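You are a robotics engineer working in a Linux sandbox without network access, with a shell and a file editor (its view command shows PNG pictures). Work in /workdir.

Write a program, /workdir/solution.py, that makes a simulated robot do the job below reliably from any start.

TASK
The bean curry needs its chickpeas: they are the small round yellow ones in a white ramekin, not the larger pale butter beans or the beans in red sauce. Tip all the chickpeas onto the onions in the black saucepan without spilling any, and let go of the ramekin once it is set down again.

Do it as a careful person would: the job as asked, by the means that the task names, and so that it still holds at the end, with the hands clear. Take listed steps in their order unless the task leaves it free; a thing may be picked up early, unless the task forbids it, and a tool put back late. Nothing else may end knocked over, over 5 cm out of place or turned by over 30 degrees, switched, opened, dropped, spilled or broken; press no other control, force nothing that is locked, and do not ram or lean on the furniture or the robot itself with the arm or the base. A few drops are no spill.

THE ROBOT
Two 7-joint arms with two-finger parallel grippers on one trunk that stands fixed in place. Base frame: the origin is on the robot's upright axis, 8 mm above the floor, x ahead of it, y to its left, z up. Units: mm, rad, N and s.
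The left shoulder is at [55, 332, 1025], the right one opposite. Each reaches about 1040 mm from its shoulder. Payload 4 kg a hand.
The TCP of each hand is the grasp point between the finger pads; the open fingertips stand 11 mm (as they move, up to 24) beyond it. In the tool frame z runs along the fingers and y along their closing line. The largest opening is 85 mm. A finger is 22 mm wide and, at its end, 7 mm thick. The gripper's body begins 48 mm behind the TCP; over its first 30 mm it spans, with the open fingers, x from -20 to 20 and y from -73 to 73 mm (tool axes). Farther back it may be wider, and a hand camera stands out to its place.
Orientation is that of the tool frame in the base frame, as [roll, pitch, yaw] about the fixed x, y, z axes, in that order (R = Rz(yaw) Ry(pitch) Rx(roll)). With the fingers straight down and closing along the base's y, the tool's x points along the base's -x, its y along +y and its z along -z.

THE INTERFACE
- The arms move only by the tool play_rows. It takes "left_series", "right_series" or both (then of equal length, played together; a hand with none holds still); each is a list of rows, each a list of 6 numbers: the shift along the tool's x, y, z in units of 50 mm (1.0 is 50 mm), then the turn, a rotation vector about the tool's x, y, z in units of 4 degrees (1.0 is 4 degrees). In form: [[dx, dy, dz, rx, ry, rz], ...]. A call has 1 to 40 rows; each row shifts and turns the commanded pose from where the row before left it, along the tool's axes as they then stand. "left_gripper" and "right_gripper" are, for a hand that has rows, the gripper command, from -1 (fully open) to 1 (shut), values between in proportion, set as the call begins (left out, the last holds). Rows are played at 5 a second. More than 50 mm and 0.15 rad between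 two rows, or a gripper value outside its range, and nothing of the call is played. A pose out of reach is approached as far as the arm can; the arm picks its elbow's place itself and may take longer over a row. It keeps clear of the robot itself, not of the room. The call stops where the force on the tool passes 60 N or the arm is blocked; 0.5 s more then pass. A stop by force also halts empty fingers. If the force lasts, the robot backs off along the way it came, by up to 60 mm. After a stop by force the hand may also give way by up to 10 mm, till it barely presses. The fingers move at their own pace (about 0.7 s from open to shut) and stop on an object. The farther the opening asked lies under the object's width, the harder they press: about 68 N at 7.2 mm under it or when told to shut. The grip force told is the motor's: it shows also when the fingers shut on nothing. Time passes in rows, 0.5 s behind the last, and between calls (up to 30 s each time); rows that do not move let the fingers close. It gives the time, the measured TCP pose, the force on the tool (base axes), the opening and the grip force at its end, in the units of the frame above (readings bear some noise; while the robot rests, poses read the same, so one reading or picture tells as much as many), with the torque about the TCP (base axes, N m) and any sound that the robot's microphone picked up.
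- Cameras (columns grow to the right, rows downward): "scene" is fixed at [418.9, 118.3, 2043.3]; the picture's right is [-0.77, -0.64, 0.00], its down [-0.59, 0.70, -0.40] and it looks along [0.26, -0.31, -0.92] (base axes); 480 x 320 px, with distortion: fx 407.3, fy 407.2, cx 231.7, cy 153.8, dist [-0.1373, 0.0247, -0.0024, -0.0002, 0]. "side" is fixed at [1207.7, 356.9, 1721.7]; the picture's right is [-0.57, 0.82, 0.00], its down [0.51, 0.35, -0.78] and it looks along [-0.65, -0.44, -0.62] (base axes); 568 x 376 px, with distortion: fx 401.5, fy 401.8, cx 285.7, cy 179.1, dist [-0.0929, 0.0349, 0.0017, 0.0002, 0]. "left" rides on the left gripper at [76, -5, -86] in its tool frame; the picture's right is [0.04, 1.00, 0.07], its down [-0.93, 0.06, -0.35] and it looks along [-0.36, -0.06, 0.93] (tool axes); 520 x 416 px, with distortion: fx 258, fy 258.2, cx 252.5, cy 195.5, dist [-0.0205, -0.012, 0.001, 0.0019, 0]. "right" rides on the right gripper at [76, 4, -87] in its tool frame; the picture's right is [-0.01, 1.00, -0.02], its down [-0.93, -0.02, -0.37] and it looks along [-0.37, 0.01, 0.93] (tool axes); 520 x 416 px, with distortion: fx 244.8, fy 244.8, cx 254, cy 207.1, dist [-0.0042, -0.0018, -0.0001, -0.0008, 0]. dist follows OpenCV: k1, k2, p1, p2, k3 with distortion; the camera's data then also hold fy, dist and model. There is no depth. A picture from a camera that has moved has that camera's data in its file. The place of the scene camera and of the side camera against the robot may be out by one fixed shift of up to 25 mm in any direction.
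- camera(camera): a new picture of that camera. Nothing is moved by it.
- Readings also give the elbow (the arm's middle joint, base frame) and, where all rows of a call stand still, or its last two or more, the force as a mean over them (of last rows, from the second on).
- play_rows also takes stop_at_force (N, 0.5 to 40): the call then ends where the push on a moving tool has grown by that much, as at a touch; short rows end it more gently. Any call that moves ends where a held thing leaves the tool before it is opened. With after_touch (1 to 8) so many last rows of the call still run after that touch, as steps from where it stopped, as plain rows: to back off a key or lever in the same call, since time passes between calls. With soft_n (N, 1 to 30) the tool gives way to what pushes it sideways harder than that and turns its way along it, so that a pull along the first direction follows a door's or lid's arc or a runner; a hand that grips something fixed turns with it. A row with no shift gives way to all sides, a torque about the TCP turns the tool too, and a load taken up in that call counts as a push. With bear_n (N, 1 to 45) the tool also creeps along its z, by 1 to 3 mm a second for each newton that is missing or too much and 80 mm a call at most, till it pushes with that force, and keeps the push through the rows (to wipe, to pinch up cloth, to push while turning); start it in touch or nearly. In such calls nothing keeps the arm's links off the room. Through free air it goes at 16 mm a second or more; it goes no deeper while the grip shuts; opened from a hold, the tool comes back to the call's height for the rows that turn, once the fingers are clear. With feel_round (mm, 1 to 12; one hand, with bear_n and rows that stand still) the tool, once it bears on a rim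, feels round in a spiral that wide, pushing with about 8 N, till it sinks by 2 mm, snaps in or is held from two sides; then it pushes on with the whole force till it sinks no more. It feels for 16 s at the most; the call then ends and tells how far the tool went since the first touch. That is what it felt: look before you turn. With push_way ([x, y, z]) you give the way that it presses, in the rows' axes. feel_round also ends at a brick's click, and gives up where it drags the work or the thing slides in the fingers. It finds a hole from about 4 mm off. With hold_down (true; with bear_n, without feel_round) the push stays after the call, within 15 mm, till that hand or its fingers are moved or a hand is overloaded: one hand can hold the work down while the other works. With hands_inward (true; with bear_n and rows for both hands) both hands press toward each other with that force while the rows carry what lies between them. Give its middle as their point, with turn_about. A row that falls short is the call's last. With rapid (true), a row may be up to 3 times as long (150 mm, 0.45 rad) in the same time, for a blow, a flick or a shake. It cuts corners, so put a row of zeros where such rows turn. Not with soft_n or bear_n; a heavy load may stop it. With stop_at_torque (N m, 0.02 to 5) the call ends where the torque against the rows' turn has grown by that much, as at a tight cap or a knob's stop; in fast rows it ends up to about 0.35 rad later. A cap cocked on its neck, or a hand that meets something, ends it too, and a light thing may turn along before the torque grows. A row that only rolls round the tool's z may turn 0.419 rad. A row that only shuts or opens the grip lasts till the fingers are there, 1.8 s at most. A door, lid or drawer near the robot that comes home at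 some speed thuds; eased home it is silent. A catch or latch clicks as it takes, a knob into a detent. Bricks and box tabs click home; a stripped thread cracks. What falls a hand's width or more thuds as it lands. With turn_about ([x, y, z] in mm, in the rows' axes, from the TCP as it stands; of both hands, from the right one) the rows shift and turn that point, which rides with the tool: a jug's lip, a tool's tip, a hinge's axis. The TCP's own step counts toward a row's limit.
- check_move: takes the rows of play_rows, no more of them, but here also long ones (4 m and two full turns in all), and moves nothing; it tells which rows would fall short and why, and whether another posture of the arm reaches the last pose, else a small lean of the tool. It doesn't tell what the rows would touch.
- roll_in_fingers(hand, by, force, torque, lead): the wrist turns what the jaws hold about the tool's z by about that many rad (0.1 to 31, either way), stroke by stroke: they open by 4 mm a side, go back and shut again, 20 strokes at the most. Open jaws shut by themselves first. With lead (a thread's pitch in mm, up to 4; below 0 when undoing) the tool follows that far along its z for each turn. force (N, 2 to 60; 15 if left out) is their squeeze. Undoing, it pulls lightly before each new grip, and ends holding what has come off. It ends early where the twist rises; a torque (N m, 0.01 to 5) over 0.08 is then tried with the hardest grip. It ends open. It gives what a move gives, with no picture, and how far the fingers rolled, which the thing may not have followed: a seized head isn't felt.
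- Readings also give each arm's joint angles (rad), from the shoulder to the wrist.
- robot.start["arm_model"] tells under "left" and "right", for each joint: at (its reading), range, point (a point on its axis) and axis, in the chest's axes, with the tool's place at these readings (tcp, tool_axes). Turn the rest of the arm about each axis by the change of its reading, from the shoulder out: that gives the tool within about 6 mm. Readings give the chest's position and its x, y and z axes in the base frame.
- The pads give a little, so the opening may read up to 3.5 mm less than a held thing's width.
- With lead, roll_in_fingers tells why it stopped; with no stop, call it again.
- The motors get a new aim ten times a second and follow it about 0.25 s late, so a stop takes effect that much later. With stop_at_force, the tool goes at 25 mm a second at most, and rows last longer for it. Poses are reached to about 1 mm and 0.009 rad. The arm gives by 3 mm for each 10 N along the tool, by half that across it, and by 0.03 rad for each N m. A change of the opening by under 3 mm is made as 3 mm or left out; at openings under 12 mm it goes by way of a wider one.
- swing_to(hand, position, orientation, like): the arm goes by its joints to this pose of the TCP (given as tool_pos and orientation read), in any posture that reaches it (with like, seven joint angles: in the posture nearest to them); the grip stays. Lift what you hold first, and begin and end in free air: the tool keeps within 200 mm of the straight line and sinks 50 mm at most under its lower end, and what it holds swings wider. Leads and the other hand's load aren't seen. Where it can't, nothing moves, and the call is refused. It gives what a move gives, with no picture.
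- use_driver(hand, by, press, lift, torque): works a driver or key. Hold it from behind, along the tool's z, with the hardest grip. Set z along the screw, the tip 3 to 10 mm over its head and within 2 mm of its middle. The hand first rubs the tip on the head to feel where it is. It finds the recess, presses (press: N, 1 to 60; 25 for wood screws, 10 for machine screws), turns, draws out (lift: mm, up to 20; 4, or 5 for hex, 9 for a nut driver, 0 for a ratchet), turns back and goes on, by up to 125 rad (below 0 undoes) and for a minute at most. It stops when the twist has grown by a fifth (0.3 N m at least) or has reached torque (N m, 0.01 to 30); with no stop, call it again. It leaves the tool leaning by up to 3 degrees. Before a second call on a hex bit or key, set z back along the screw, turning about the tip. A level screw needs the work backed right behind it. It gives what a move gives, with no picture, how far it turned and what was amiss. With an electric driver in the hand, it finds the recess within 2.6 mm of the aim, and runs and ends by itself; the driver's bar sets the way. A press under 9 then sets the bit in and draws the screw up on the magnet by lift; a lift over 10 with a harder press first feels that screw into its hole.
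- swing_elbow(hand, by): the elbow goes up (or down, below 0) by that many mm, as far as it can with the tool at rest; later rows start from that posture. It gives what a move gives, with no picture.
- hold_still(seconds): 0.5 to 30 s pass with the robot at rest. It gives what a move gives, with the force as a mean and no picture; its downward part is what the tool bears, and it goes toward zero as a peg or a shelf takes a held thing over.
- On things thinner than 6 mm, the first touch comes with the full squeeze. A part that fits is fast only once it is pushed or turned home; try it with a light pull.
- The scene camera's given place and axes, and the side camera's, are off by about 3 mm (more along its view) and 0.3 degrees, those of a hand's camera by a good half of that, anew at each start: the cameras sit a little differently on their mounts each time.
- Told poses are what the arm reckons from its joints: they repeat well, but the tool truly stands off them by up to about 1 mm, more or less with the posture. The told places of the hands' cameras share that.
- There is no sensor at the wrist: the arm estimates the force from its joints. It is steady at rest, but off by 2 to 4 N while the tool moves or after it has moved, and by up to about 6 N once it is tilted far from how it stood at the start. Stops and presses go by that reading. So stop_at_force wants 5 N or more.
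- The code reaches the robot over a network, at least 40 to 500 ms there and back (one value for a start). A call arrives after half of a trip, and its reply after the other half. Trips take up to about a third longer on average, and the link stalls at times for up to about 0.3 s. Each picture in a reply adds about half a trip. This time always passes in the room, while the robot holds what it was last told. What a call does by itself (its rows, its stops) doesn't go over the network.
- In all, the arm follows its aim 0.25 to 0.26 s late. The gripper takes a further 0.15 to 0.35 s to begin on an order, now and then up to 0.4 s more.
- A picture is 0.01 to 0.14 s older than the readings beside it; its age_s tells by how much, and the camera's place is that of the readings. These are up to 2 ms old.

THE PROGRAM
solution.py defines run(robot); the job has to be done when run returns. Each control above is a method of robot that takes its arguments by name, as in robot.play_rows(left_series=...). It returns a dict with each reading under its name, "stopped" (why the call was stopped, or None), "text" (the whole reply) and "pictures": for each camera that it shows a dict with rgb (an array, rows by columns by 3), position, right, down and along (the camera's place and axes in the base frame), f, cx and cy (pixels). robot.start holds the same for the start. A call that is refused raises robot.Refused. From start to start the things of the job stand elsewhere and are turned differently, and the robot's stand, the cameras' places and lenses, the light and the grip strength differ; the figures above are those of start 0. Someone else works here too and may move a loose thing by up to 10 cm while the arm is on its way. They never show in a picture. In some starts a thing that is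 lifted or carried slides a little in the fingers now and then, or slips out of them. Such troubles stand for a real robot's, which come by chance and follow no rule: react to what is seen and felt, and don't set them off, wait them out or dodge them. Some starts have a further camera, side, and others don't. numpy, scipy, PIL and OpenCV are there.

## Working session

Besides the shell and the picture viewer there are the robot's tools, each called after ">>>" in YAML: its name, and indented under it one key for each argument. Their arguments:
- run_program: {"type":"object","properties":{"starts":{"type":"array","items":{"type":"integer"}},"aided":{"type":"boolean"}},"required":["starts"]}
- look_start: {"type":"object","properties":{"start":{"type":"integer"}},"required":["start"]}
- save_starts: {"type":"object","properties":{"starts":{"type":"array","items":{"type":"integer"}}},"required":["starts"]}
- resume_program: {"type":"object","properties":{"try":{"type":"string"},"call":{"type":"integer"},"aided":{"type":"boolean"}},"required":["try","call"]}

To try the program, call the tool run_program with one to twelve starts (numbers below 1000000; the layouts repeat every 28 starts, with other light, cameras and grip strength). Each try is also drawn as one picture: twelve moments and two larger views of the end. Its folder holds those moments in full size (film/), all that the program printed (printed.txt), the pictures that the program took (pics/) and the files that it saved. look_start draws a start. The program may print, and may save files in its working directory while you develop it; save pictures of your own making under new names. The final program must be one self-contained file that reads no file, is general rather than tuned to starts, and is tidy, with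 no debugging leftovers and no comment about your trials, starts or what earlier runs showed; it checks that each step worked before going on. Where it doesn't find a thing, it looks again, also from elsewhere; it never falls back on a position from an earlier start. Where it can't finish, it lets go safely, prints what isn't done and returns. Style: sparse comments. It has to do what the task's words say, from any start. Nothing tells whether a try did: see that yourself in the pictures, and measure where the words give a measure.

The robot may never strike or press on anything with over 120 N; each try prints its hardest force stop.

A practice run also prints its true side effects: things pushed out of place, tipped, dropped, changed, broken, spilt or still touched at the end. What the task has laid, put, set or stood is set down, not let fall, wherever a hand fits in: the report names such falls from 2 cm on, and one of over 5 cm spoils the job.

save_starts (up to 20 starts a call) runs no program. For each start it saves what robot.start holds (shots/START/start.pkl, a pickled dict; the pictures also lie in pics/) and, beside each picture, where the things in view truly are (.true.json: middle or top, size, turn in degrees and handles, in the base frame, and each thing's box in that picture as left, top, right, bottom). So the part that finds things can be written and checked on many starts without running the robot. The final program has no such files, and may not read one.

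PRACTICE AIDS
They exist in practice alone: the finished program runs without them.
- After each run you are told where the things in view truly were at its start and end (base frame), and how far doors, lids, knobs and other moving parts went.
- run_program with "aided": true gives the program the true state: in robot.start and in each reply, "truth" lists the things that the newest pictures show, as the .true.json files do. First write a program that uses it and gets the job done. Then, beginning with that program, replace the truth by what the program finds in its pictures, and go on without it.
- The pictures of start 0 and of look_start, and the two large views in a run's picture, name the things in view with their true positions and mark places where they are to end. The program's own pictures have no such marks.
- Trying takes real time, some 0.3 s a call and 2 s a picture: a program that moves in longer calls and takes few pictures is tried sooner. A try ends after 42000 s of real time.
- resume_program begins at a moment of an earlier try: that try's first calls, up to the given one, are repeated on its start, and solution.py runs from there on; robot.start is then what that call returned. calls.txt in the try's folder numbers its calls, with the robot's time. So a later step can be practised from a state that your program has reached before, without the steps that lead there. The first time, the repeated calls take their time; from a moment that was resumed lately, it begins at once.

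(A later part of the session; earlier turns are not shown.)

View /workdir/tmp/m_scene0.png

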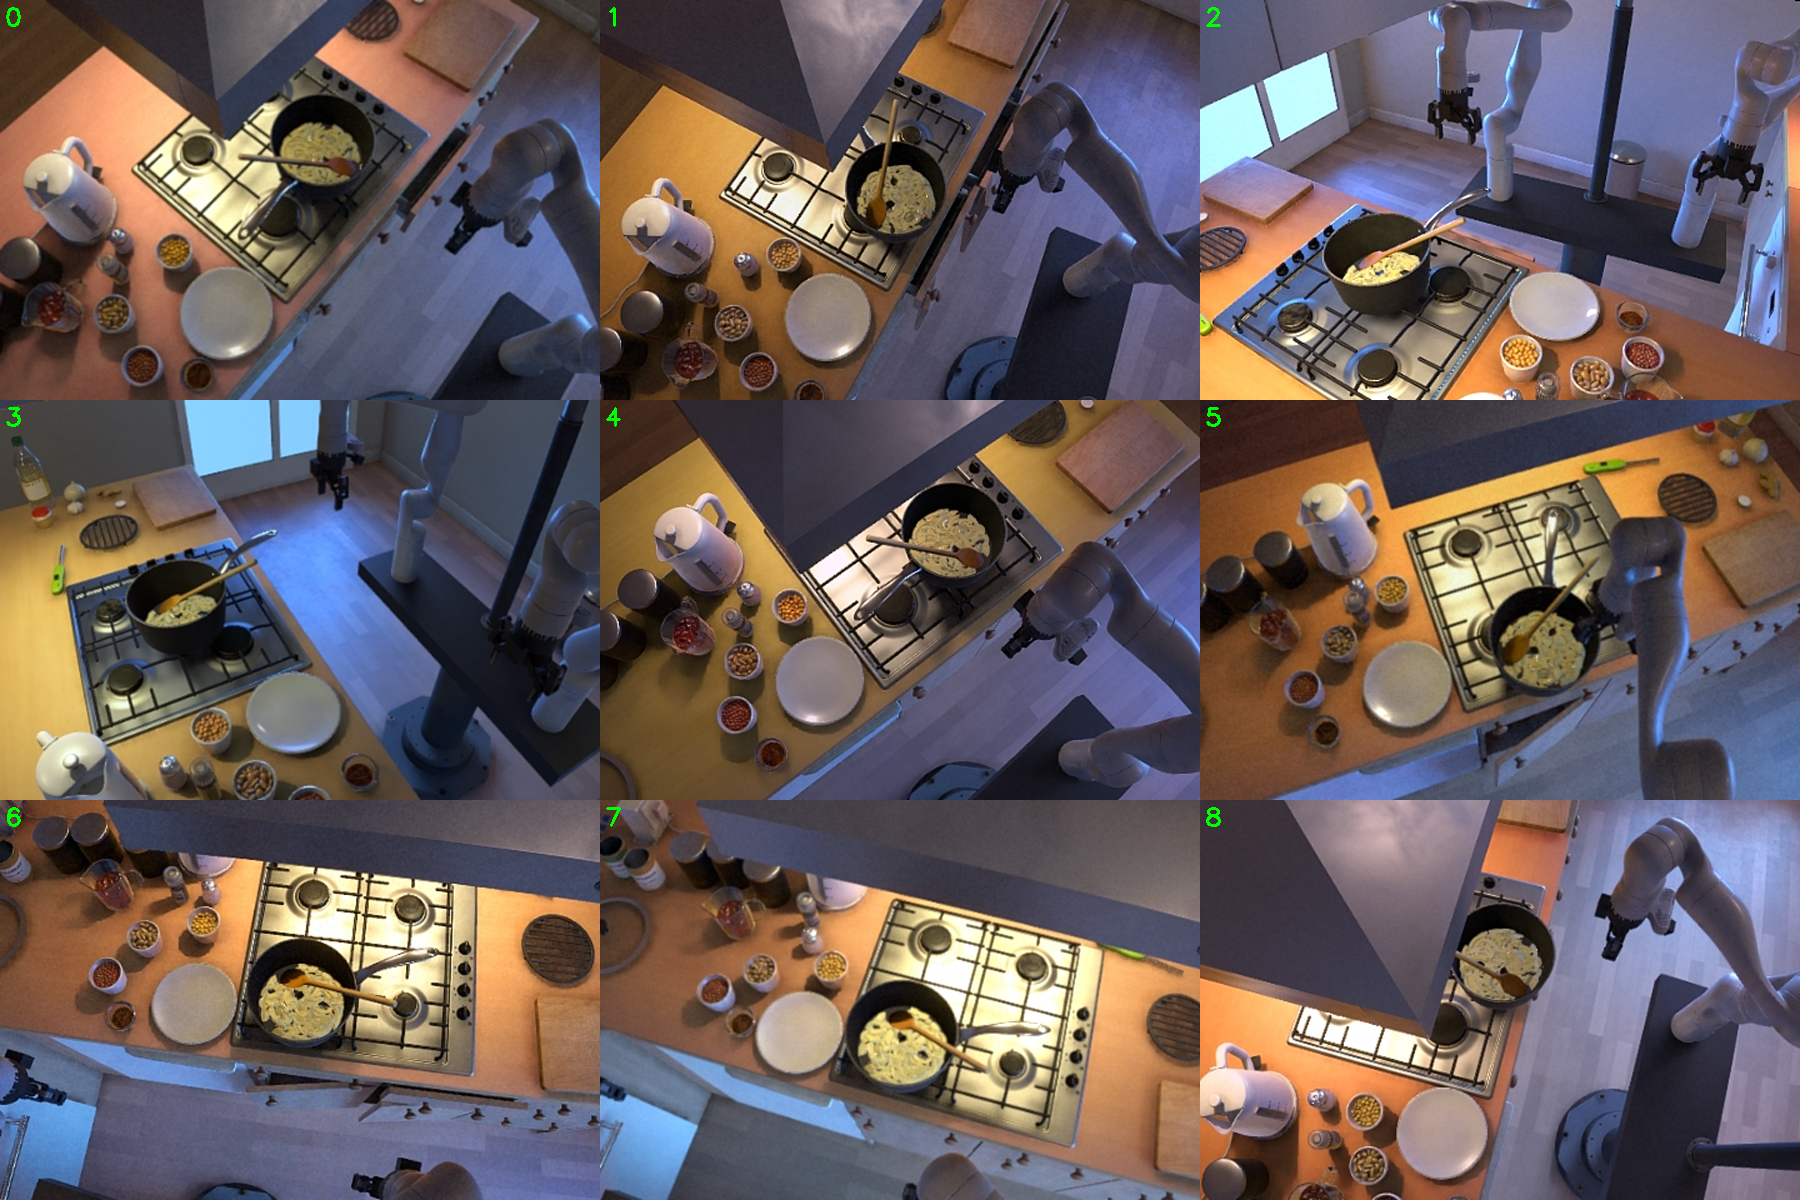

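View /workdir/tmp/m_scene1.png

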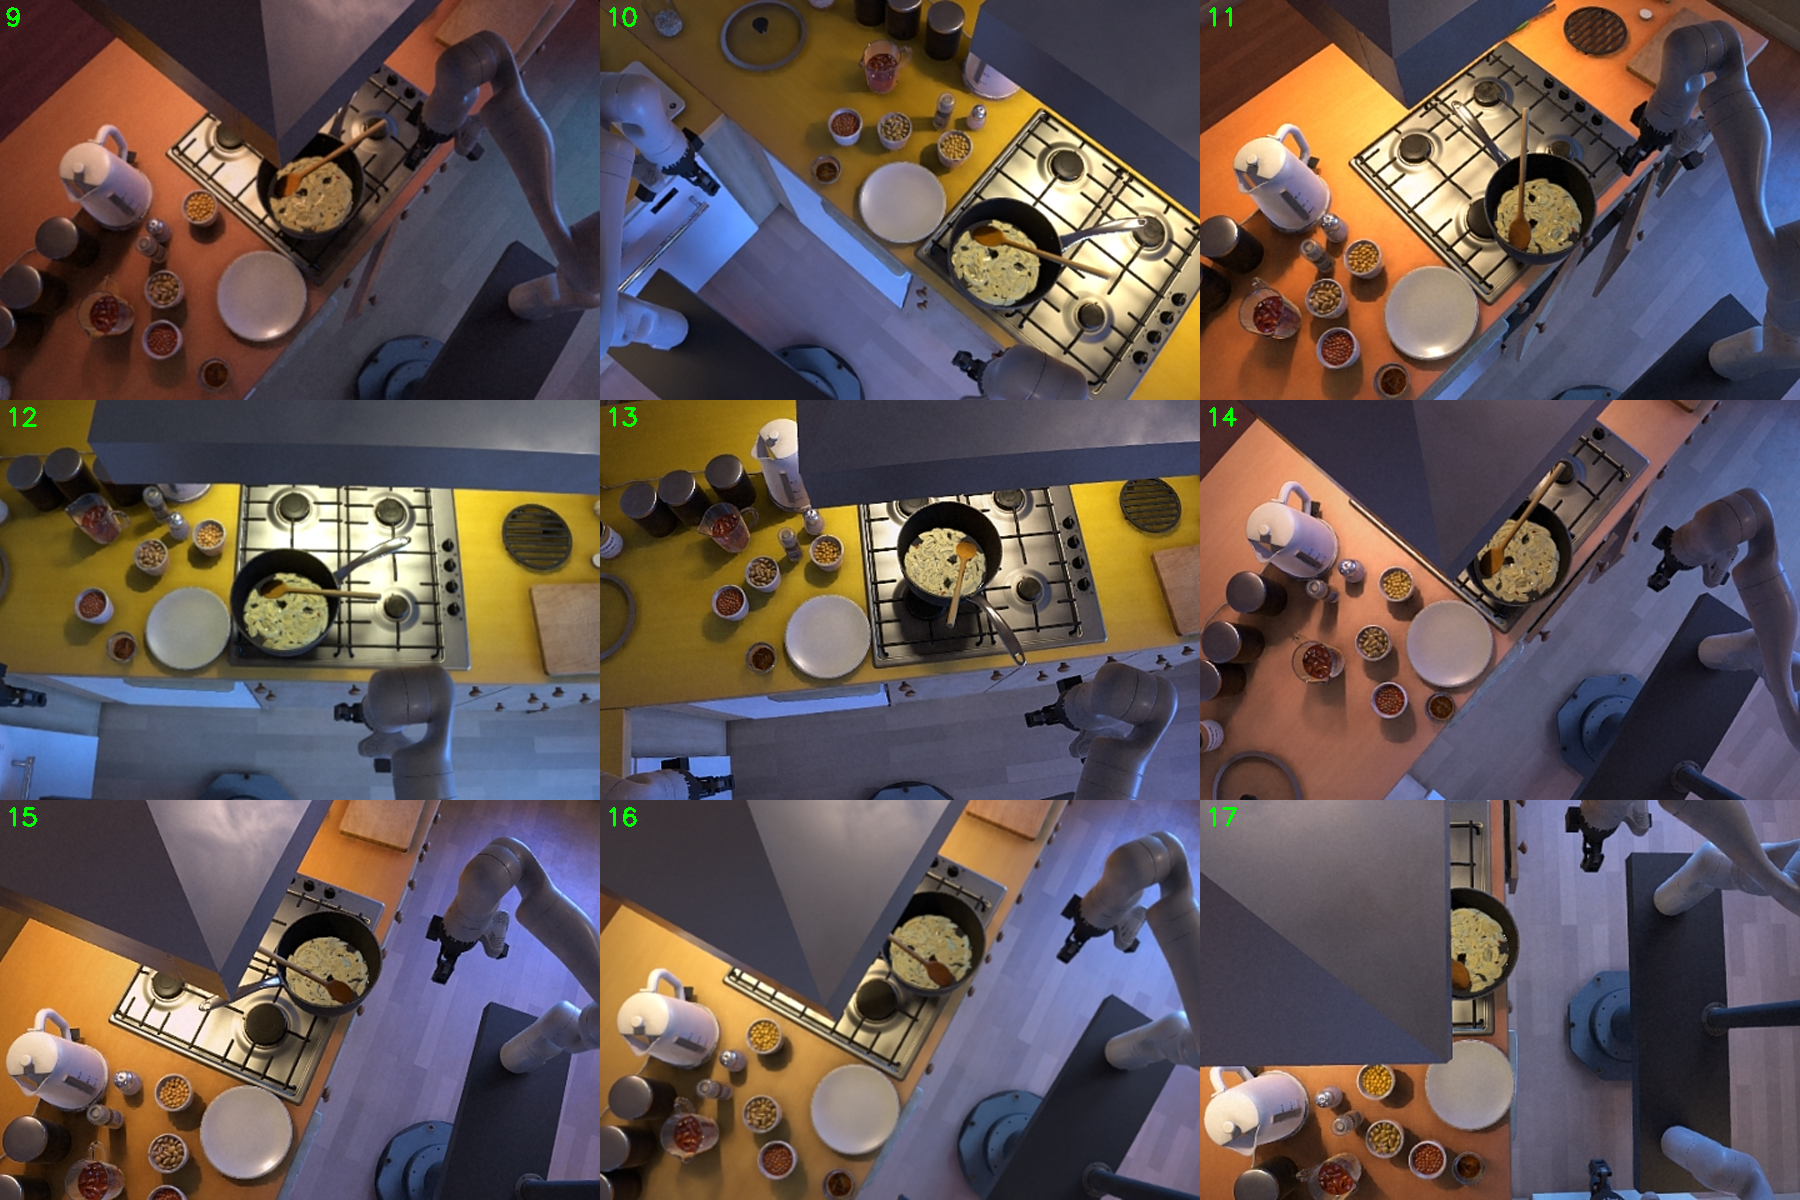

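View /workdir/tmp/m_side0.png

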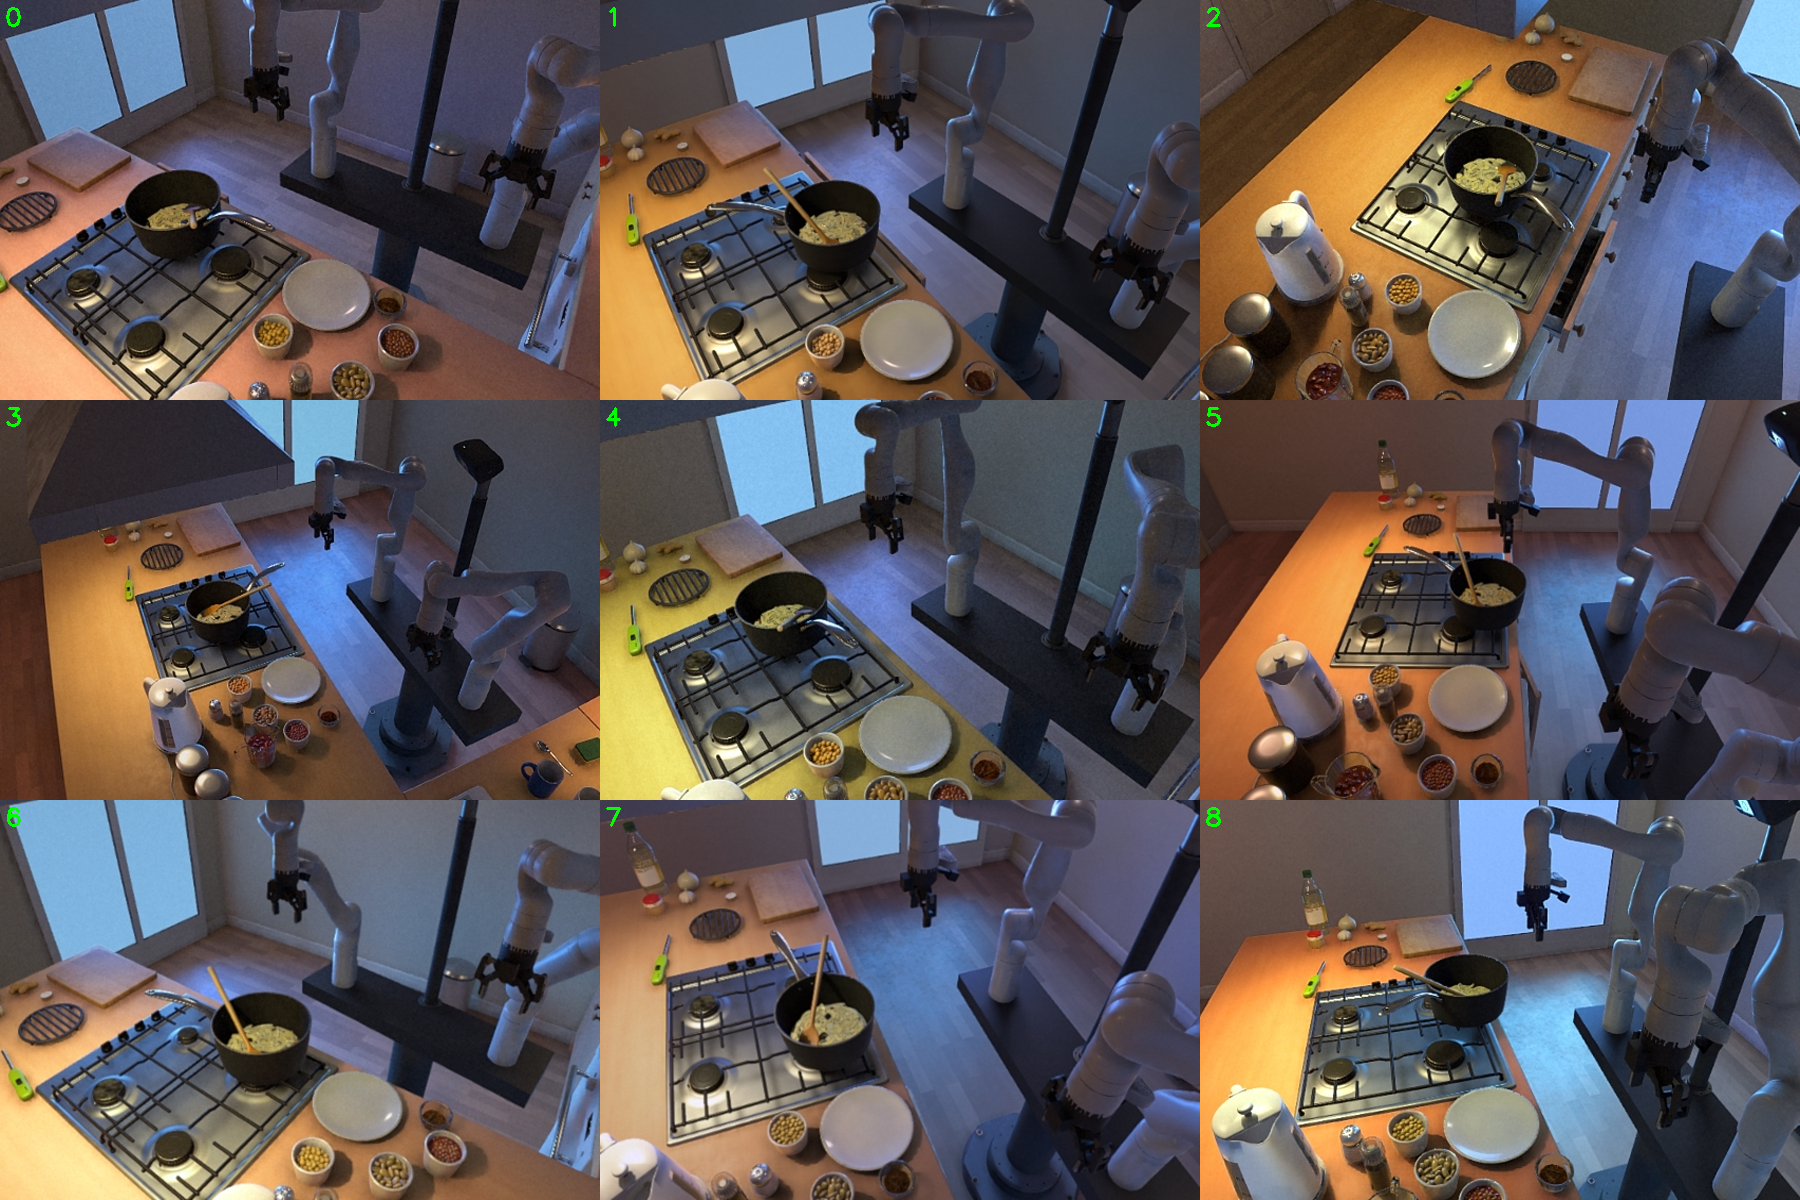

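View /workdir/tmp/m_side1.png

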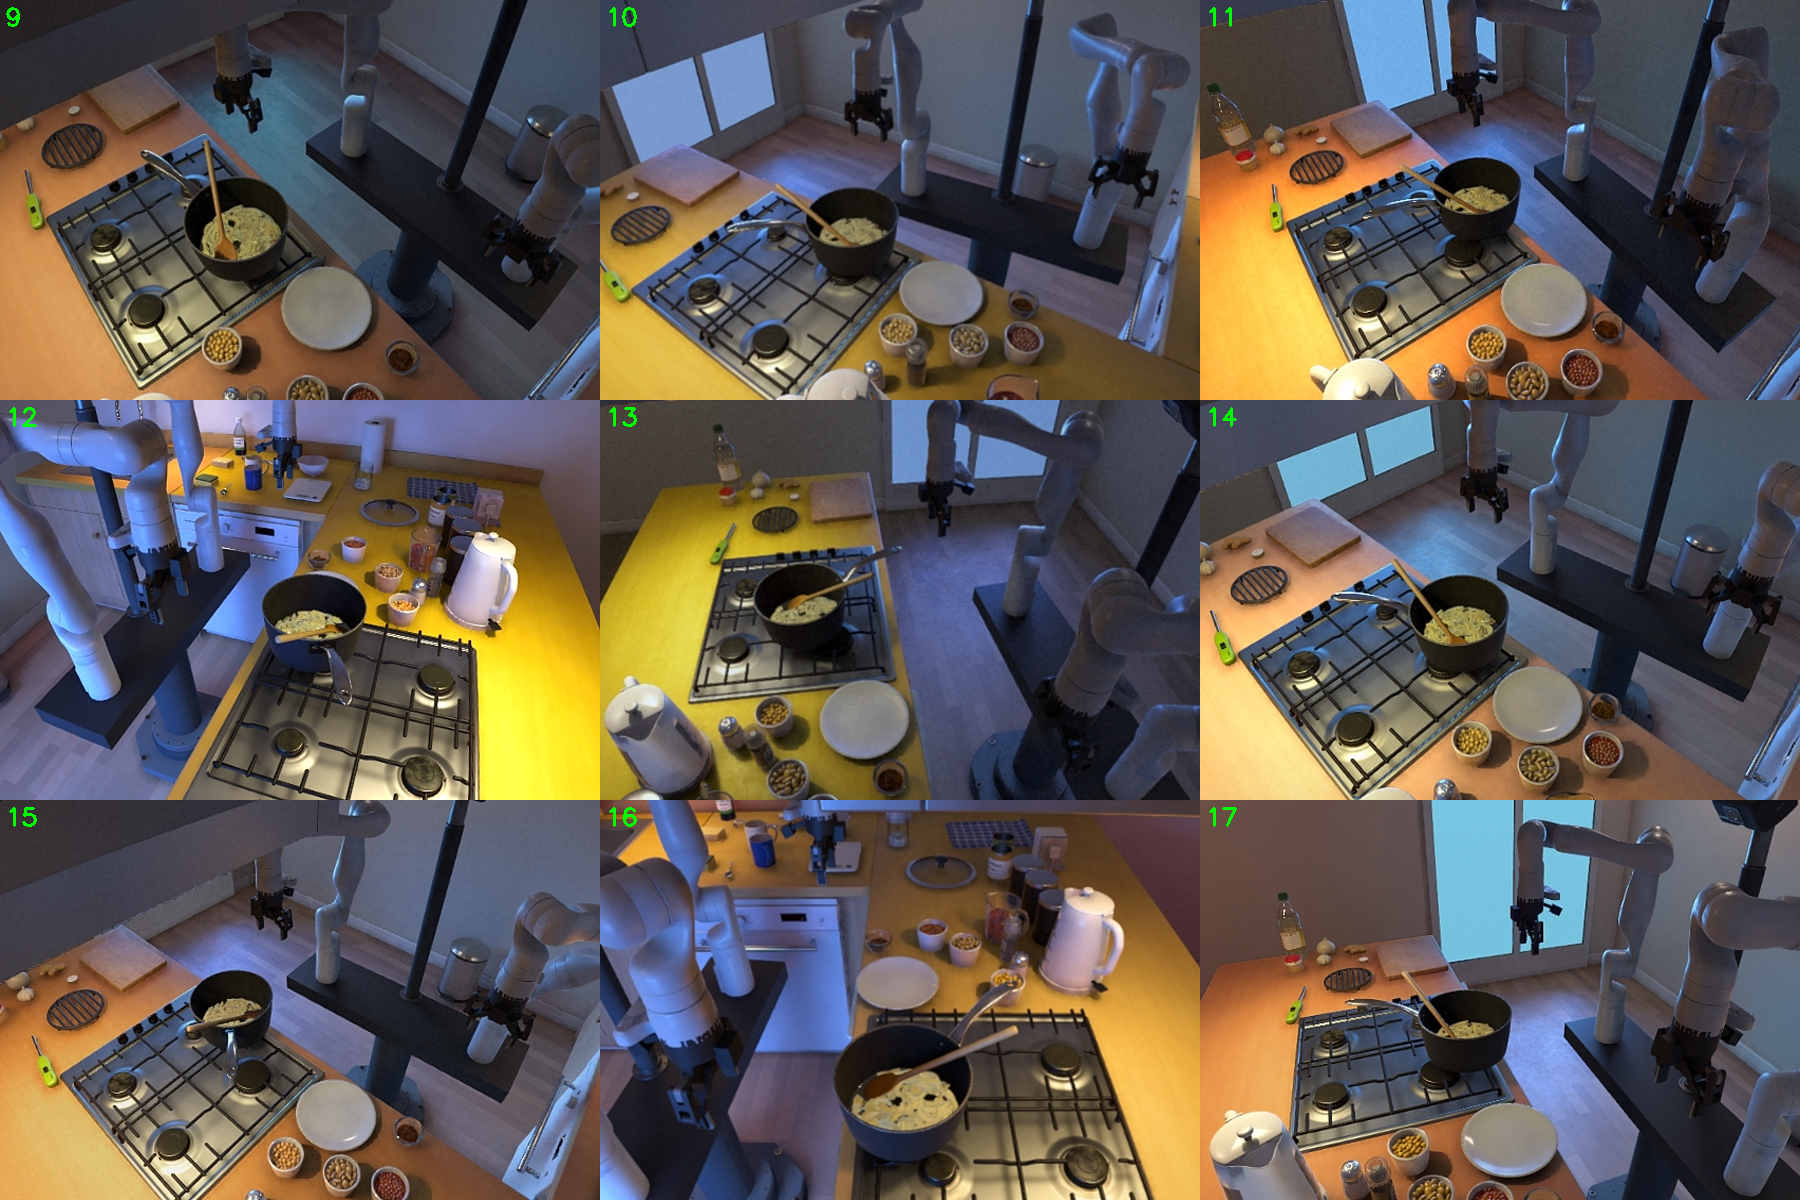

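```bash
cd /workdir; cat > tmp/tr.py <<'E'
import json,sys,glob,os
for s in sorted(int(x) for x in os.listdir('shots')):
    T=json.load(open(f'shots/{s}/pics/000_scene.true.json'))['things']
    print(s, os.path.exists(f'shots/{s}/pics/000_side.png'))
    for t in T:
        if any(k in t['name'] for k in ['ramekin','saucepan','spoon']): print('   ',t['name'],t['centre'],t['size'],t['yaw'],t['tilt'],t['foot_top_z'],t.get('handles'))
    print('    ',[(t['name'],t['centre']) for t in T if not any(k in t['name'] for k in ['ramekin','saucepan','spoon','burner','button'])])
E
python3 tmp/tr.py
```

```text
0 True
    chickpea ramekin [835.0, 29.0, 921.0] [83.0, 81.0, 59.0] 1.0 0 [892.0, 950.0] None
    black saucepan [720.0, -269.0, 1008.0] [416.0, 233.0, 147.0] 95.0 0 [935.0, 1082.0] [[709.0, -141.0, 1074.0]]
    wooden spoon [731.0, -291.0, 1024.0] [315.0, 51.0, 14.0] -128.0 32 [934.0, 1115.0] [[782.0, -226.0, 1077.0]]
    baked bean ramekin [713.0, 253.0, 921.0] [83.0, 81.0, 59.0] -105.0 0 [892.0, 950.0] None
     [('small glass bowl', [616.0, 191.0, 910.0])]
1 True
    chickpea ramekin [798.0, -49.0, 929.0] [83.0, 81.0, 59.0] -85.0 0 [899.0, 958.0] None
    black saucepan [674.0, -333.0, 1016.0] [416.0, 233.0, 147.0] -37.0 0 [942.0, 1089.0] [[776.0, -411.0, 1081.0]]
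    wooden spoon [650.0, -327.0, 1032.0] [315.0, 51.0, 14.0] 100.0 32 [941.0, 1123.0] [[664.0, -408.0, 1084.0]]
    baked bean ramekin [731.0, 215.0, 929.0] [83.0, 81.0, 59.0] -117.0 0 [899.0, 958.0] None
    teaspoon [571.0, -360.0, 756.0] [130.0, 27.0, 15.0] -6.0 0 [748.0, 763.0] [[553.0, -358.0, 756.0]]
    teaspoon [566.0, -399.0, 756.0] [130.0, 27.0, 15.0] -6.0 0 [748.0, 763.0] [[548.0, -397.0, 756.0]]
    spoon [579.0, -287.0, 757.0] [181.0, 38.0, 17.0] -6.0 0 [748.0, 765.0] [[554.0, -284.0, 756.0]]
     [('small glass bowl', [605.0, 218.0, 918.0]), ('front right ring knob', [621.0, -625.0, 917.0]), ('cutlery drawer', [626.0, -287.0, 765.0])]
2 True
    chickpea ramekin [819.0, 18.0, 928.0] [83.0, 81.0, 59.0] 155.0 0 [899.0, 958.0] None
    black saucepan [674.0, -295.0, 1015.0] [416.0, 233.0, 147.0] 147.0 0 [942.0, 1089.0] [[566.0, -226.0, 1081.0]]
    wooden spoon [699.0, -299.0, 1032.0] [315.0, 51.0, 14.0] -75.0 32 [941.0, 1122.0] [[678.0, -220.0, 1084.0]]
    baked bean ramekin [734.0, 245.0, 928.0] [83.0, 81.0, 59.0] -123.0 0 [899.0, 958.0] None
    teaspoon [564.0, -344.0, 755.0] [147.0, 30.0, 14.0] -6.0 0 [748.0, 762.0] [[544.0, -342.0, 755.0]]
    teaspoon [560.0, -382.0, 755.0] [147.0, 30.0, 14.0] -6.0 0 [748.0, 762.0] [[540.0, -380.0, 755.0]]
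    spoon [571.0, -270.0, 757.0] [189.0, 39.0, 18.0] -6.0 0 [748.0, 766.0] [[545.0, -267.0, 757.0]]
     [('small glass bowl', [621.0, 208.0, 918.0]), ('front right ring knob', [632.0, -609.0, 917.0]), ('cutlery drawer', [619.0, -270.0, 764.0])]
3 True
    chickpea ramekin [873.0, 69.0, 932.0] [83.0, 81.0, 59.0] 64.0 0 [903.0, 961.0] None
    black saucepan [747.0, -268.0, 1019.0] [416.0, 233.0, 147.0] -167.0 0 [946.0, 1092.0] [[622.0, -298.0, 1085.0]]
    wooden spoon [767.0, -253.0, 1035.0] [315.0, 51.0, 14.0] -29.0 32 [944.0, 1126.0] [[695.0, -213.0, 1087.0]]
    baked bean ramekin [774.0, 308.0, 932.0] [83.0, 81.0, 59.0] -78.0 0 [903.0, 961.0] None
     [('small glass bowl', [649.0, 281.0, 921.0])]
4 True
    chickpea ramekin [784.0, -23.0, 923.0] [83.0, 81.0, 59.0] 10.0 0 [894.0, 952.0] None
    black saucepan [643.0, -315.0, 1010.0] [416.0, 233.0, 147.0] 95.0 0 [937.0, 1083.0] [[631.0, -187.0, 1076.0]]
    wooden spoon [655.0, -337.0, 1026.0] [315.0, 51.0, 14.0] -127.0 32 [935.0, 1117.0] [[705.0, -271.0, 1078.0]]
    baked bean ramekin [663.0, 222.0, 923.0] [83.0, 81.0, 59.0] -102.0 0 [894.0, 952.0] None
     [('small glass bowl', [549.0, 215.0, 912.0]), ('front right ring knob', [617.0, -614.0, 912.0]), ('narrow pan support', [744.0, -467.0, 917.0]), ('white side plate', [612.0, 32.0, 903.0])]
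5 True
    chickpea ramekin [852.0, 6.0, 927.0] [83.0, 81.0, 59.0] 160.0 0 [898.0, 957.0] None
    black saucepan [639.0, -294.0, 1014.0] [416.0, 233.0, 147.0] -31.0 0 [941.0, 1088.0] [[750.0, -360.0, 1080.0]]
    wooden spoon [615.0, -291.0, 1031.0] [315.0, 51.0, 14.0] 107.0 32 [940.0, 1121.0] [[638.0, -369.0, 1083.0]]
    baked bean ramekin [710.0, 274.0, 927.0] [83.0, 81.0, 59.0] -88.0 0 [898.0, 957.0] None
     [('small glass bowl', [603.0, 263.0, 917.0]), ('narrow pan support', [747.0, -446.0, 922.0]), ('front right ring knob', [615.0, -588.0, 916.0]), ('wide pan support', [769.0, -202.0, 922.0]), ('front left ring knob', [674.0, -593.0, 916.0]), ('back left ring knob', [731.0, -598.0, 916.0]), ('cutlery drawer', [673.0, -256.0, 763.0])]
6 True
    chickpea ramekin [861.0, 203.0, 928.0] [83.0, 81.0, 59.0] -35.0 0 [899.0, 957.0] None
    black saucepan [765.0, -163.0, 1015.0] [416.0, 233.0, 147.0] -61.0 0 [942.0, 1088.0] [[827.0, -275.0, 1081.0]]
    baked bean ramekin [673.0, 388.0, 928.0] [83.0, 81.0, 59.0] -110.0 0 [899.0, 957.0] None
    wooden spoon [745.0, -147.0, 1031.0] [315.0, 51.0, 14.0] 76.0 32 [940.0, 1122.0] [[726.0, -227.0, 1083.0]]
     [('small glass bowl', [588.0, 325.0, 917.0]), ('white side plate', [668.0, 170.0, 908.0])]
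7 True
    chickpea ramekin [817.0, 65.0, 926.0] [83.0, 81.0, 59.0] -67.0 0 [897.0, 955.0] None
    black saucepan [701.0, -248.0, 1013.0] [416.0, 233.0, 147.0] -74.0 0 [940.0, 1087.0] [[735.0, -371.0, 1079.0]]
    wooden spoon [685.0, -228.0, 1029.0] [315.0, 51.0, 14.0] 63.0 32 [939.0, 1120.0] [[648.0, -301.0, 1082.0]]
    baked bean ramekin [678.0, 312.0, 926.0] [83.0, 81.0, 59.0] -52.0 0 [897.0, 955.0] None
    butter bean ramekin [758.0, 227.0, 926.0] [83.0, 81.0, 59.0] -108.0 0 [897.0, 955.0] None
     [('small glass bowl', [629.0, 229.0, 915.0]), ('white side plate', [652.0, 90.0, 907.0])]
8 True
    chickpea ramekin [772.0, 158.0, 929.0] [83.0, 81.0, 59.0] -113.0 0 [899.0, 958.0] None
    black saucepan [657.0, -199.0, 1016.0] [416.0, 233.0, 147.0] 41.0 0 [942.0, 1089.0] [[753.0, -115.0, 1081.0]]
    wooden spoon [646.0, -222.0, 1032.0] [315.0, 51.0, 14.0] 179.0 32 [941.0, 1122.0] [[728.0, -224.0, 1084.0]]
    baked bean ramekin [651.0, 345.0, 929.0] [83.0, 81.0, 59.0] -27.0 0 [899.0, 958.0] None
    butter bean ramekin [722.0, 264.0, 929.0] [83.0, 81.0, 59.0] -89.0 0 [899.0, 958.0] None
     [('small glass bowl', [507.0, 298.0, 918.0]), ('white side plate', [598.0, 147.0, 909.0]), ('front right ring knob', [693.0, -491.0, 917.0])]
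9 True
    chickpea ramekin [846.0, 15.0, 926.0] [83.0, 81.0, 59.0] 171.0 0 [897.0, 955.0] None
    black saucepan [677.0, -252.0, 1013.0] [416.0, 233.0, 147.0] -77.0 0 [940.0, 1087.0] [[705.0, -377.0, 1079.0]]
    wooden spoon [662.0, -232.0, 1029.0] [315.0, 51.0, 14.0] 60.0 32 [939.0, 1120.0] [[622.0, -303.0, 1082.0]]
    baked bean ramekin [716.0, 296.0, 926.0] [83.0, 81.0, 59.0] -91.0 0 [897.0, 955.0] None
     [('small glass bowl', [580.0, 284.0, 915.0]), ('front right ring knob', [626.0, -558.0, 915.0]), ('narrow pan support', [754.0, -413.0, 920.0]), ('front left ring knob', [685.0, -562.0, 915.0]), ('wide pan support', [770.0, -169.0, 920.0]), ('back left ring knob', [741.0, -566.0, 915.0]), ('white side plate', [609.0, 86.0, 906.0]), ('cutlery drawer', [675.0, -225.0, 762.0]), ('back right ring knob', [796.0, -569.0, 915.0])]
10 True
    chickpea ramekin [810.0, -25.0, 922.0] [83.0, 81.0, 59.0] -172.0 0 [892.0, 951.0] None
    black saucepan [686.0, -313.0, 1009.0] [416.0, 233.0, 147.0] -45.0 0 [935.0, 1082.0] [[777.0, -403.0, 1074.0]]
    wooden spoon [663.0, -304.0, 1025.0] [315.0, 51.0, 14.0] 93.0 32 [934.0, 1116.0] [[667.0, -386.0, 1077.0]]
    baked bean ramekin [710.0, 227.0, 922.0] [83.0, 81.0, 59.0] -104.0 0 [892.0, 951.0] None
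     [('small glass bowl', [593.0, 200.0, 911.0])]
11 True
    chickpea ramekin [755.0, 217.0, 922.0] [83.0, 81.0, 59.0] -176.0 0 [893.0, 951.0] None
    black saucepan [673.0, -140.0, 1009.0] [416.0, 233.0, 147.0] 1.0 0 [936.0, 1082.0] [[801.0, -139.0, 1075.0]]
    wooden spoon [650.0, -150.0, 1025.0] [315.0, 51.0, 14.0] 138.0 32 [934.0, 1116.0] [[711.0, -205.0, 1077.0]]
    baked bean ramekin [622.0, 365.0, 922.0] [83.0, 81.0, 59.0] -118.0 0 [893.0, 951.0] None
    butter bean ramekin [728.0, 330.0, 922.0] [83.0, 81.0, 59.0] -84.0 0 [893.0, 951.0] None
     [('small glass bowl', [503.0, 314.0, 911.0]), ('front right ring knob', [709.0, -462.0, 911.0]), ('white side plate', [573.0, 167.0, 902.0]), ('front left ring knob', [767.0, -455.0, 911.0]), ('narrow pan support', [810.0, -296.0, 916.0]), ('back left ring knob', [824.0, -449.0, 911.0])]
12 True
    chickpea ramekin [813.0, 38.0, 934.0] [83.0, 81.0, 59.0] -94.0 0 [905.0, 963.0] None
    black saucepan [663.0, -242.0, 1021.0] [416.0, 233.0, 147.0] -63.0 0 [948.0, 1095.0] [[722.0, -356.0, 1087.0]]
    wooden spoon [644.0, -226.0, 1037.0] [315.0, 51.0, 14.0] 75.0 32 [947.0, 1128.0] [[622.0, -305.0, 1090.0]]
    baked bean ramekin [622.0, 302.0, 934.0] [83.0, 81.0, 59.0] -69.0 0 [905.0, 963.0] None
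     [('small glass bowl', [527.0, 222.0, 923.0]), ('white side plate', [586.0, 74.0, 915.0]), ('front right ring knob', [653.0, -567.0, 923.0])]
13 True
    chickpea ramekin [863.0, 48.0, 929.0] [83.0, 81.0, 59.0] -104.0 0 [900.0, 959.0] None
    black saucepan [682.0, -253.0, 1016.0] [416.0, 233.0, 147.0] -164.0 0 [943.0, 1090.0] [[558.0, -287.0, 1082.0]]
    wooden spoon [701.0, -237.0, 1032.0] [315.0, 51.0, 14.0] -27.0 32 [942.0, 1123.0] [[628.0, -200.0, 1085.0]]
     [('small glass bowl', [638.0, 243.0, 918.0]), ('front right ring knob', [662.0, -562.0, 918.0]), ('white side plate', [663.0, 83.0, 910.0])]
14 True
    chickpea ramekin [840.0, -1.0, 933.0] [83.0, 81.0, 59.0] 126.0 0 [904.0, 962.0] None
    black saucepan [692.0, -276.0, 1020.0] [416.0, 233.0, 147.0] -54.0 0 [947.0, 1093.0] [[768.0, -380.0, 1086.0]]
    wooden spoon [671.0, -264.0, 1036.0] [315.0, 51.0, 14.0] 84.0 32 [945.0, 1127.0] [[661.0, -345.0, 1088.0]]
    baked bean ramekin [701.0, 229.0, 933.0] [83.0, 81.0, 59.0] -149.0 0 [904.0, 962.0] None
     [('small glass bowl', [595.0, 179.0, 922.0]), ('front right ring knob', [649.0, -599.0, 922.0])]
15 True
    chickpea ramekin [827.0, 88.0, 921.0] [83.0, 81.0, 59.0] 33.0 0 [892.0, 950.0] None
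    black saucepan [664.0, -230.0, 1008.0] [416.0, 233.0, 147.0] 46.0 0 [935.0, 1082.0] [[753.0, -137.0, 1074.0]]
    wooden spoon [656.0, -253.0, 1024.0] [315.0, 51.0, 14.0] -176.0 32 [934.0, 1115.0] [[737.0, -248.0, 1077.0]]
    baked bean ramekin [743.0, 311.0, 921.0] [83.0, 81.0, 59.0] -103.0 0 [892.0, 950.0] None
     [('small glass bowl', [587.0, 280.0, 910.0]), ('front right ring knob', [676.0, -537.0, 910.0]), ('white side plate', [650.0, 107.0, 902.0])]
16 True
    chickpea ramekin [826.0, 187.0, 924.0] [83.0, 81.0, 59.0] 97.0 0 [894.0, 953.0] None
    black saucepan [682.0, -129.0, 1011.0] [416.0, 233.0, 147.0] 49.0 0 [937.0, 1084.0] [[766.0, -32.0, 1076.0]]
    baked bean ramekin [632.0, 389.0, 924.0] [83.0, 81.0, 59.0] -82.0 0 [894.0, 953.0] None
    wooden spoon [675.0, -153.0, 1027.0] [315.0, 51.0, 14.0] -173.0 32 [936.0, 1118.0] [[756.0, -143.0, 1079.0]]
    butter bean ramekin [722.0, 330.0, 924.0] [83.0, 81.0, 59.0] -80.0 0 [894.0, 953.0] None
     [('small glass bowl', [489.0, 357.0, 913.0]), ('white side plate', [560.0, 202.0, 904.0]), ('front right ring knob', [709.0, -434.0, 912.0])]
17 True
    chickpea ramekin [814.0, 137.0, 932.0] [83.0, 81.0, 59.0] -23.0 0 [903.0, 962.0] None
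    black saucepan [705.0, -179.0, 1019.0] [416.0, 233.0, 147.0] -18.0 0 [946.0, 1093.0] [[827.0, -219.0, 1085.0]]
    wooden spoon [680.0, -181.0, 1036.0] [315.0, 51.0, 14.0] 119.0 32 [945.0, 1126.0] [[720.0, -253.0, 1088.0]]
    baked bean ramekin [700.0, 311.0, 932.0] [83.0, 81.0, 59.0] -89.0 0 [903.0, 962.0] None
     [('small glass bowl', [611.0, 335.0, 922.0]), ('white side plate', [607.0, 150.0, 913.0]), ('front right ring knob', [703.0, -502.0, 921.0])]
```

>>> save_starts:
  starts: [18,19,20,21,22,23,24,25,26,27,28,29,30,31,32,33,34,35]

```text
shots/18: start.pkl, pics/000_scene.true.json, pics/000_right.true.json, pics/000_left.true.json, pics/000_side.true.json
shots/19: start.pkl, pics/000_scene.true.json, pics/000_right.true.json, pics/000_left.true.json, pics/000_side.true.json
shots/20: start.pkl, pics/000_scene.true.json, pics/000_right.true.json, pics/000_left.true.json, pics/000_side.true.json
shots/21: start.pkl, pics/000_scene.true.json, pics/000_right.true.json, pics/000_left.true.json, pics/000_side.true.json
shots/22: start.pkl, pics/000_scene.true.json, pics/000_right.true.json, pics/000_left.true.json, pics/000_side.true.json
shots/23: start.pkl, pics/000_scene.true.json, pics/000_right.true.json, pics/000_left.true.json, pics/000_side.true.json
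shots/24: start.pkl, pics/000_scene.true.json, pics/000_right.true.json, pics/000_left.true.json, pics/000_side.true.json
shots/25: start.pkl, pics/000_scene.true.json, pics/000_right.true.json, pics/000_left.true.json, pics/000_side.true.json
shots/26: start.pkl, pics/000_scene.true.json, pics/000_right.true.json, pics/000_left.true.json, pics/000_side.true.json
shots/27: start.pkl, pics/000_scene.true.json, pics/000_right.true.json, pics/000_left.true.json, pics/000_side.true.json
shots/28: start.pkl, pics/000_scene.true.json, pics/000_right.true.json, pics/000_left.true.json, pics/000_side.true.json
shots/29: start.pkl, pics/000_scene.true.json, pics/000_right.true.json, pics/000_left.true.json, pics/000_side.true.json
shots/30: start.pkl, pics/000_scene.true.json, pics/000_right.true.json, pics/000_left.true.json, pics/000_side.true.json
shots/31: start.pkl, pics/000_scene.true.json, pics/000_right.true.json, pics/000_left.true.json, pics/000_side.true.json
shots/32: start.pkl, pics/000_scene.true.json, pics/000_right.true.json, pics/000_left.true.json, pics/000_side.true.json
shots/33: start.pkl, pics/000_scene.true.json, pics/000_right.true.json, pics/000_left.true.json, pics/000_side.true.json
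shots/34: start.pkl, pics/000_scene.true.json, pics/000_right.true.json, pics/000_left.true.json, pics/000_side.true.json
shots/35: start.pkl, pics/000_scene.true.json, pics/000_right.true.json, pics/000_left.true.json, pics/000_side.true.json
```

```bash
cd /workdir; cat > tmp/tr.py <<'E'
import json,sys,glob,os,numpy as np
for s in sorted(int(x) for x in os.listdir('shots')):
    T={t['name']:t for t in json.load(open(f'shots/{s}/pics/000_scene.true.json'))['things']}
    r=T['chickpea ramekin'];p=T['black saucepan'];sp=T['wooden spoon']
    a=np.radians(p['yaw']); c=np.array(p['centre'][:2])-(p['size'][0]-p['size'][1])/2*np.array([np.cos(a),np.sin(a)])
    print(s, int(os.path.exists(f'shots/{s}/pics/000_side.png')),r['centre'],r['size'],'pan',c.round(),p['size'],p['yaw'],'spoon',(sp['yaw']-p['yaw'])%360-180)
E
python3 tmp/tr.py
cat > tmp/mont.py <<'E'
import pickle,numpy as np,cv2,sys
cam=sys.argv[1]; S=[int(x) for x in sys.argv[2:]]
ims=[]
for s in S:
    d=pickle.load(open(f'shots/{s}/start.pkl','rb'))
    p=d['pictures'].get(cam)
    im=np.zeros((320,480,3),np.uint8) if p is None else cv2.resize(p['rgb'][:,:,::-1],(480,320),interpolation=cv2.INTER_CUBIC)
    cv2.putText(im,str(s),(5,25),0,0.8,(0,255,0),2)
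    ims.append(im)
while len(ims)%4: ims.append(ims[0]*0)
cv2.imwrite('tmp/m.png',np.vstack([np.hstack(ims[i:i+4]) for i in range(0,len(ims),4)]))
E
python3 tmp/mont.py scene 18 19 20 21 22 23 24 25 26 27 28 29
```

```text
0 1 [835.0, 29.0, 921.0] [83.0, 81.0, 59.0] pan [ 728. -360.] [416.0, 233.0, 147.0] 95.0 spoon -43.0
1 1 [798.0, -49.0, 929.0] [83.0, 81.0, 59.0] pan [ 601. -278.] [416.0, 233.0, 147.0] -37.0 spoon -43.0
2 1 [819.0, 18.0, 928.0] [83.0, 81.0, 59.0] pan [ 751. -345.] [416.0, 233.0, 147.0] 147.0 spoon -42.0
3 1 [873.0, 69.0, 932.0] [83.0, 81.0, 59.0] pan [ 836. -247.] [416.0, 233.0, 147.0] -167.0 spoon -42.0
4 1 [784.0, -23.0, 923.0] [83.0, 81.0, 59.0] pan [ 651. -406.] [416.0, 233.0, 147.0] 95.0 spoon -42.0
5 1 [852.0, 6.0, 927.0] [83.0, 81.0, 59.0] pan [ 561. -247.] [416.0, 233.0, 147.0] -31.0 spoon -42.0
6 1 [861.0, 203.0, 928.0] [83.0, 81.0, 59.0] pan [721. -83.] [416.0, 233.0, 147.0] -61.0 spoon -43.0
7 1 [817.0, 65.0, 926.0] [83.0, 81.0, 59.0] pan [ 676. -160.] [416.0, 233.0, 147.0] -74.0 spoon -43.0
8 1 [772.0, 158.0, 929.0] [83.0, 81.0, 59.0] pan [ 588. -259.] [416.0, 233.0, 147.0] 41.0 spoon -42.0
9 1 [846.0, 15.0, 926.0] [83.0, 81.0, 59.0] pan [ 656. -163.] [416.0, 233.0, 147.0] -77.0 spoon -43.0
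10 1 [810.0, -25.0, 922.0] [83.0, 81.0, 59.0] pan [ 621. -248.] [416.0, 233.0, 147.0] -45.0 spoon -42.0
11 1 [755.0, 217.0, 922.0] [83.0, 81.0, 59.0] pan [ 582. -142.] [416.0, 233.0, 147.0] 1.0 spoon -43.0
12 1 [813.0, 38.0, 934.0] [83.0, 81.0, 59.0] pan [ 621. -160.] [416.0, 233.0, 147.0] -63.0 spoon -42.0
13 1 [863.0, 48.0, 929.0] [83.0, 81.0, 59.0] pan [ 770. -228.] [416.0, 233.0, 147.0] -164.0 spoon -43.0
14 1 [840.0, -1.0, 933.0] [83.0, 81.0, 59.0] pan [ 638. -202.] [416.0, 233.0, 147.0] -54.0 spoon -42.0
15 1 [827.0, 88.0, 921.0] [83.0, 81.0, 59.0] pan [ 600. -296.] [416.0, 233.0, 147.0] 46.0 spoon -42.0
16 1 [826.0, 187.0, 924.0] [83.0, 81.0, 59.0] pan [ 622. -198.] [416.0, 233.0, 147.0] 49.0 spoon -42.0
17 1 [814.0, 137.0, 932.0] [83.0, 81.0, 59.0] pan [ 618. -151.] [416.0, 233.0, 147.0] -18.0 spoon -43.0
18 1 [844.0, 42.0, 935.0] [83.0, 81.0, 59.0] pan [ 750. -285.] [416.0, 233.0, 147.0] 155.0 spoon -43.0
19 1 [818.0, 77.0, 929.0] [83.0, 81.0, 59.0] pan [ 645. -225.] [416.0, 233.0, 147.0] 8.0 spoon -43.0
20 1 [767.0, 69.0, 935.0] [83.0, 81.0, 59.0] pan [ 564. -256.] [416.0, 233.0, 147.0] 22.0 spoon -43.0
21 1 [790.0, 11.0, 939.0] [83.0, 81.0, 59.0] pan [ 583. -368.] [416.0, 233.0, 147.0] 47.0 spoon -43.0
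22 1 [804.0, 113.0, 922.0] [83.0, 81.0, 59.0] pan [671. -88.] [416.0, 233.0, 147.0] -81.0 spoon -42.0
23 1 [849.0, 93.0, 933.0] [83.0, 81.0, 59.0] pan [ 809. -176.] [416.0, 233.0, 147.0] -150.0 spoon -42.0
24 1 [863.0, 88.0, 928.0] [83.0, 81.0, 59.0] pan [ 738. -137.] [416.0, 233.0, 147.0] -99.0 spoon -42.0
25 1 [842.0, 90.0, 938.0] [83.0, 81.0, 59.0] pan [ 744. -150.] [416.0, 233.0, 147.0] -81.0 spoon -42.0
26 1 [868.0, 80.0, 929.0] [83.0, 81.0, 59.0] pan [ 752. -134.] [416.0, 233.0, 147.0] -90.0 spoon -43.0
27 1 [788.0, 200.0, 926.0] [83.0, 81.0, 59.0] pan [ 792. -107.] [416.0, 233.0, 147.0] -152.0 spoon -42.0
28 1 [835.0, 29.0, 921.0] [83.0, 81.0, 59.0] pan [ 728. -360.] [416.0, 233.0, 147.0] 95.0 spoon -43.0
29 1 [798.0, -49.0, 929.0] [83.0, 81.0, 59.0] pan [ 601. -278.] [416.0, 233.0, 147.0] -37.0 spoon -43.0
30 1 [819.0, 18.0, 928.0] [83.0, 81.0, 59.0] pan [ 751. -345.] [416.0, 233.0, 147.0] 147.0 spoon -42.0
31 1 [873.0, 69.0, 932.0] [83.0, 81.0, 59.0] pan [ 836. -247.] [416.0, 233.0, 147.0] -167.0 spoon -42.0
32 1 [784.0, -23.0, 923.0] [83.0, 81.0, 59.0] pan [ 651. -406.] [416.0, 233.0, 147.0] 95.0 spoon -42.0
33 1 [852.0, 6.0, 927.0] [83.0, 81.0, 59.0] pan [ 561. -247.] [416.0, 233.0, 147.0] -31.0 spoon -42.0
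34 1 [861.0, 203.0, 928.0] [83.0, 81.0, 59.0] pan [721. -83.] [416.0, 233.0, 147.0] -61.0 spoon -43.0
35 1 [817.0, 65.0, 926.0] [83.0, 81.0, 59.0] pan [ 676. -160.] [416.0, 233.0, 147.0] -74.0 spoon -43.0
```

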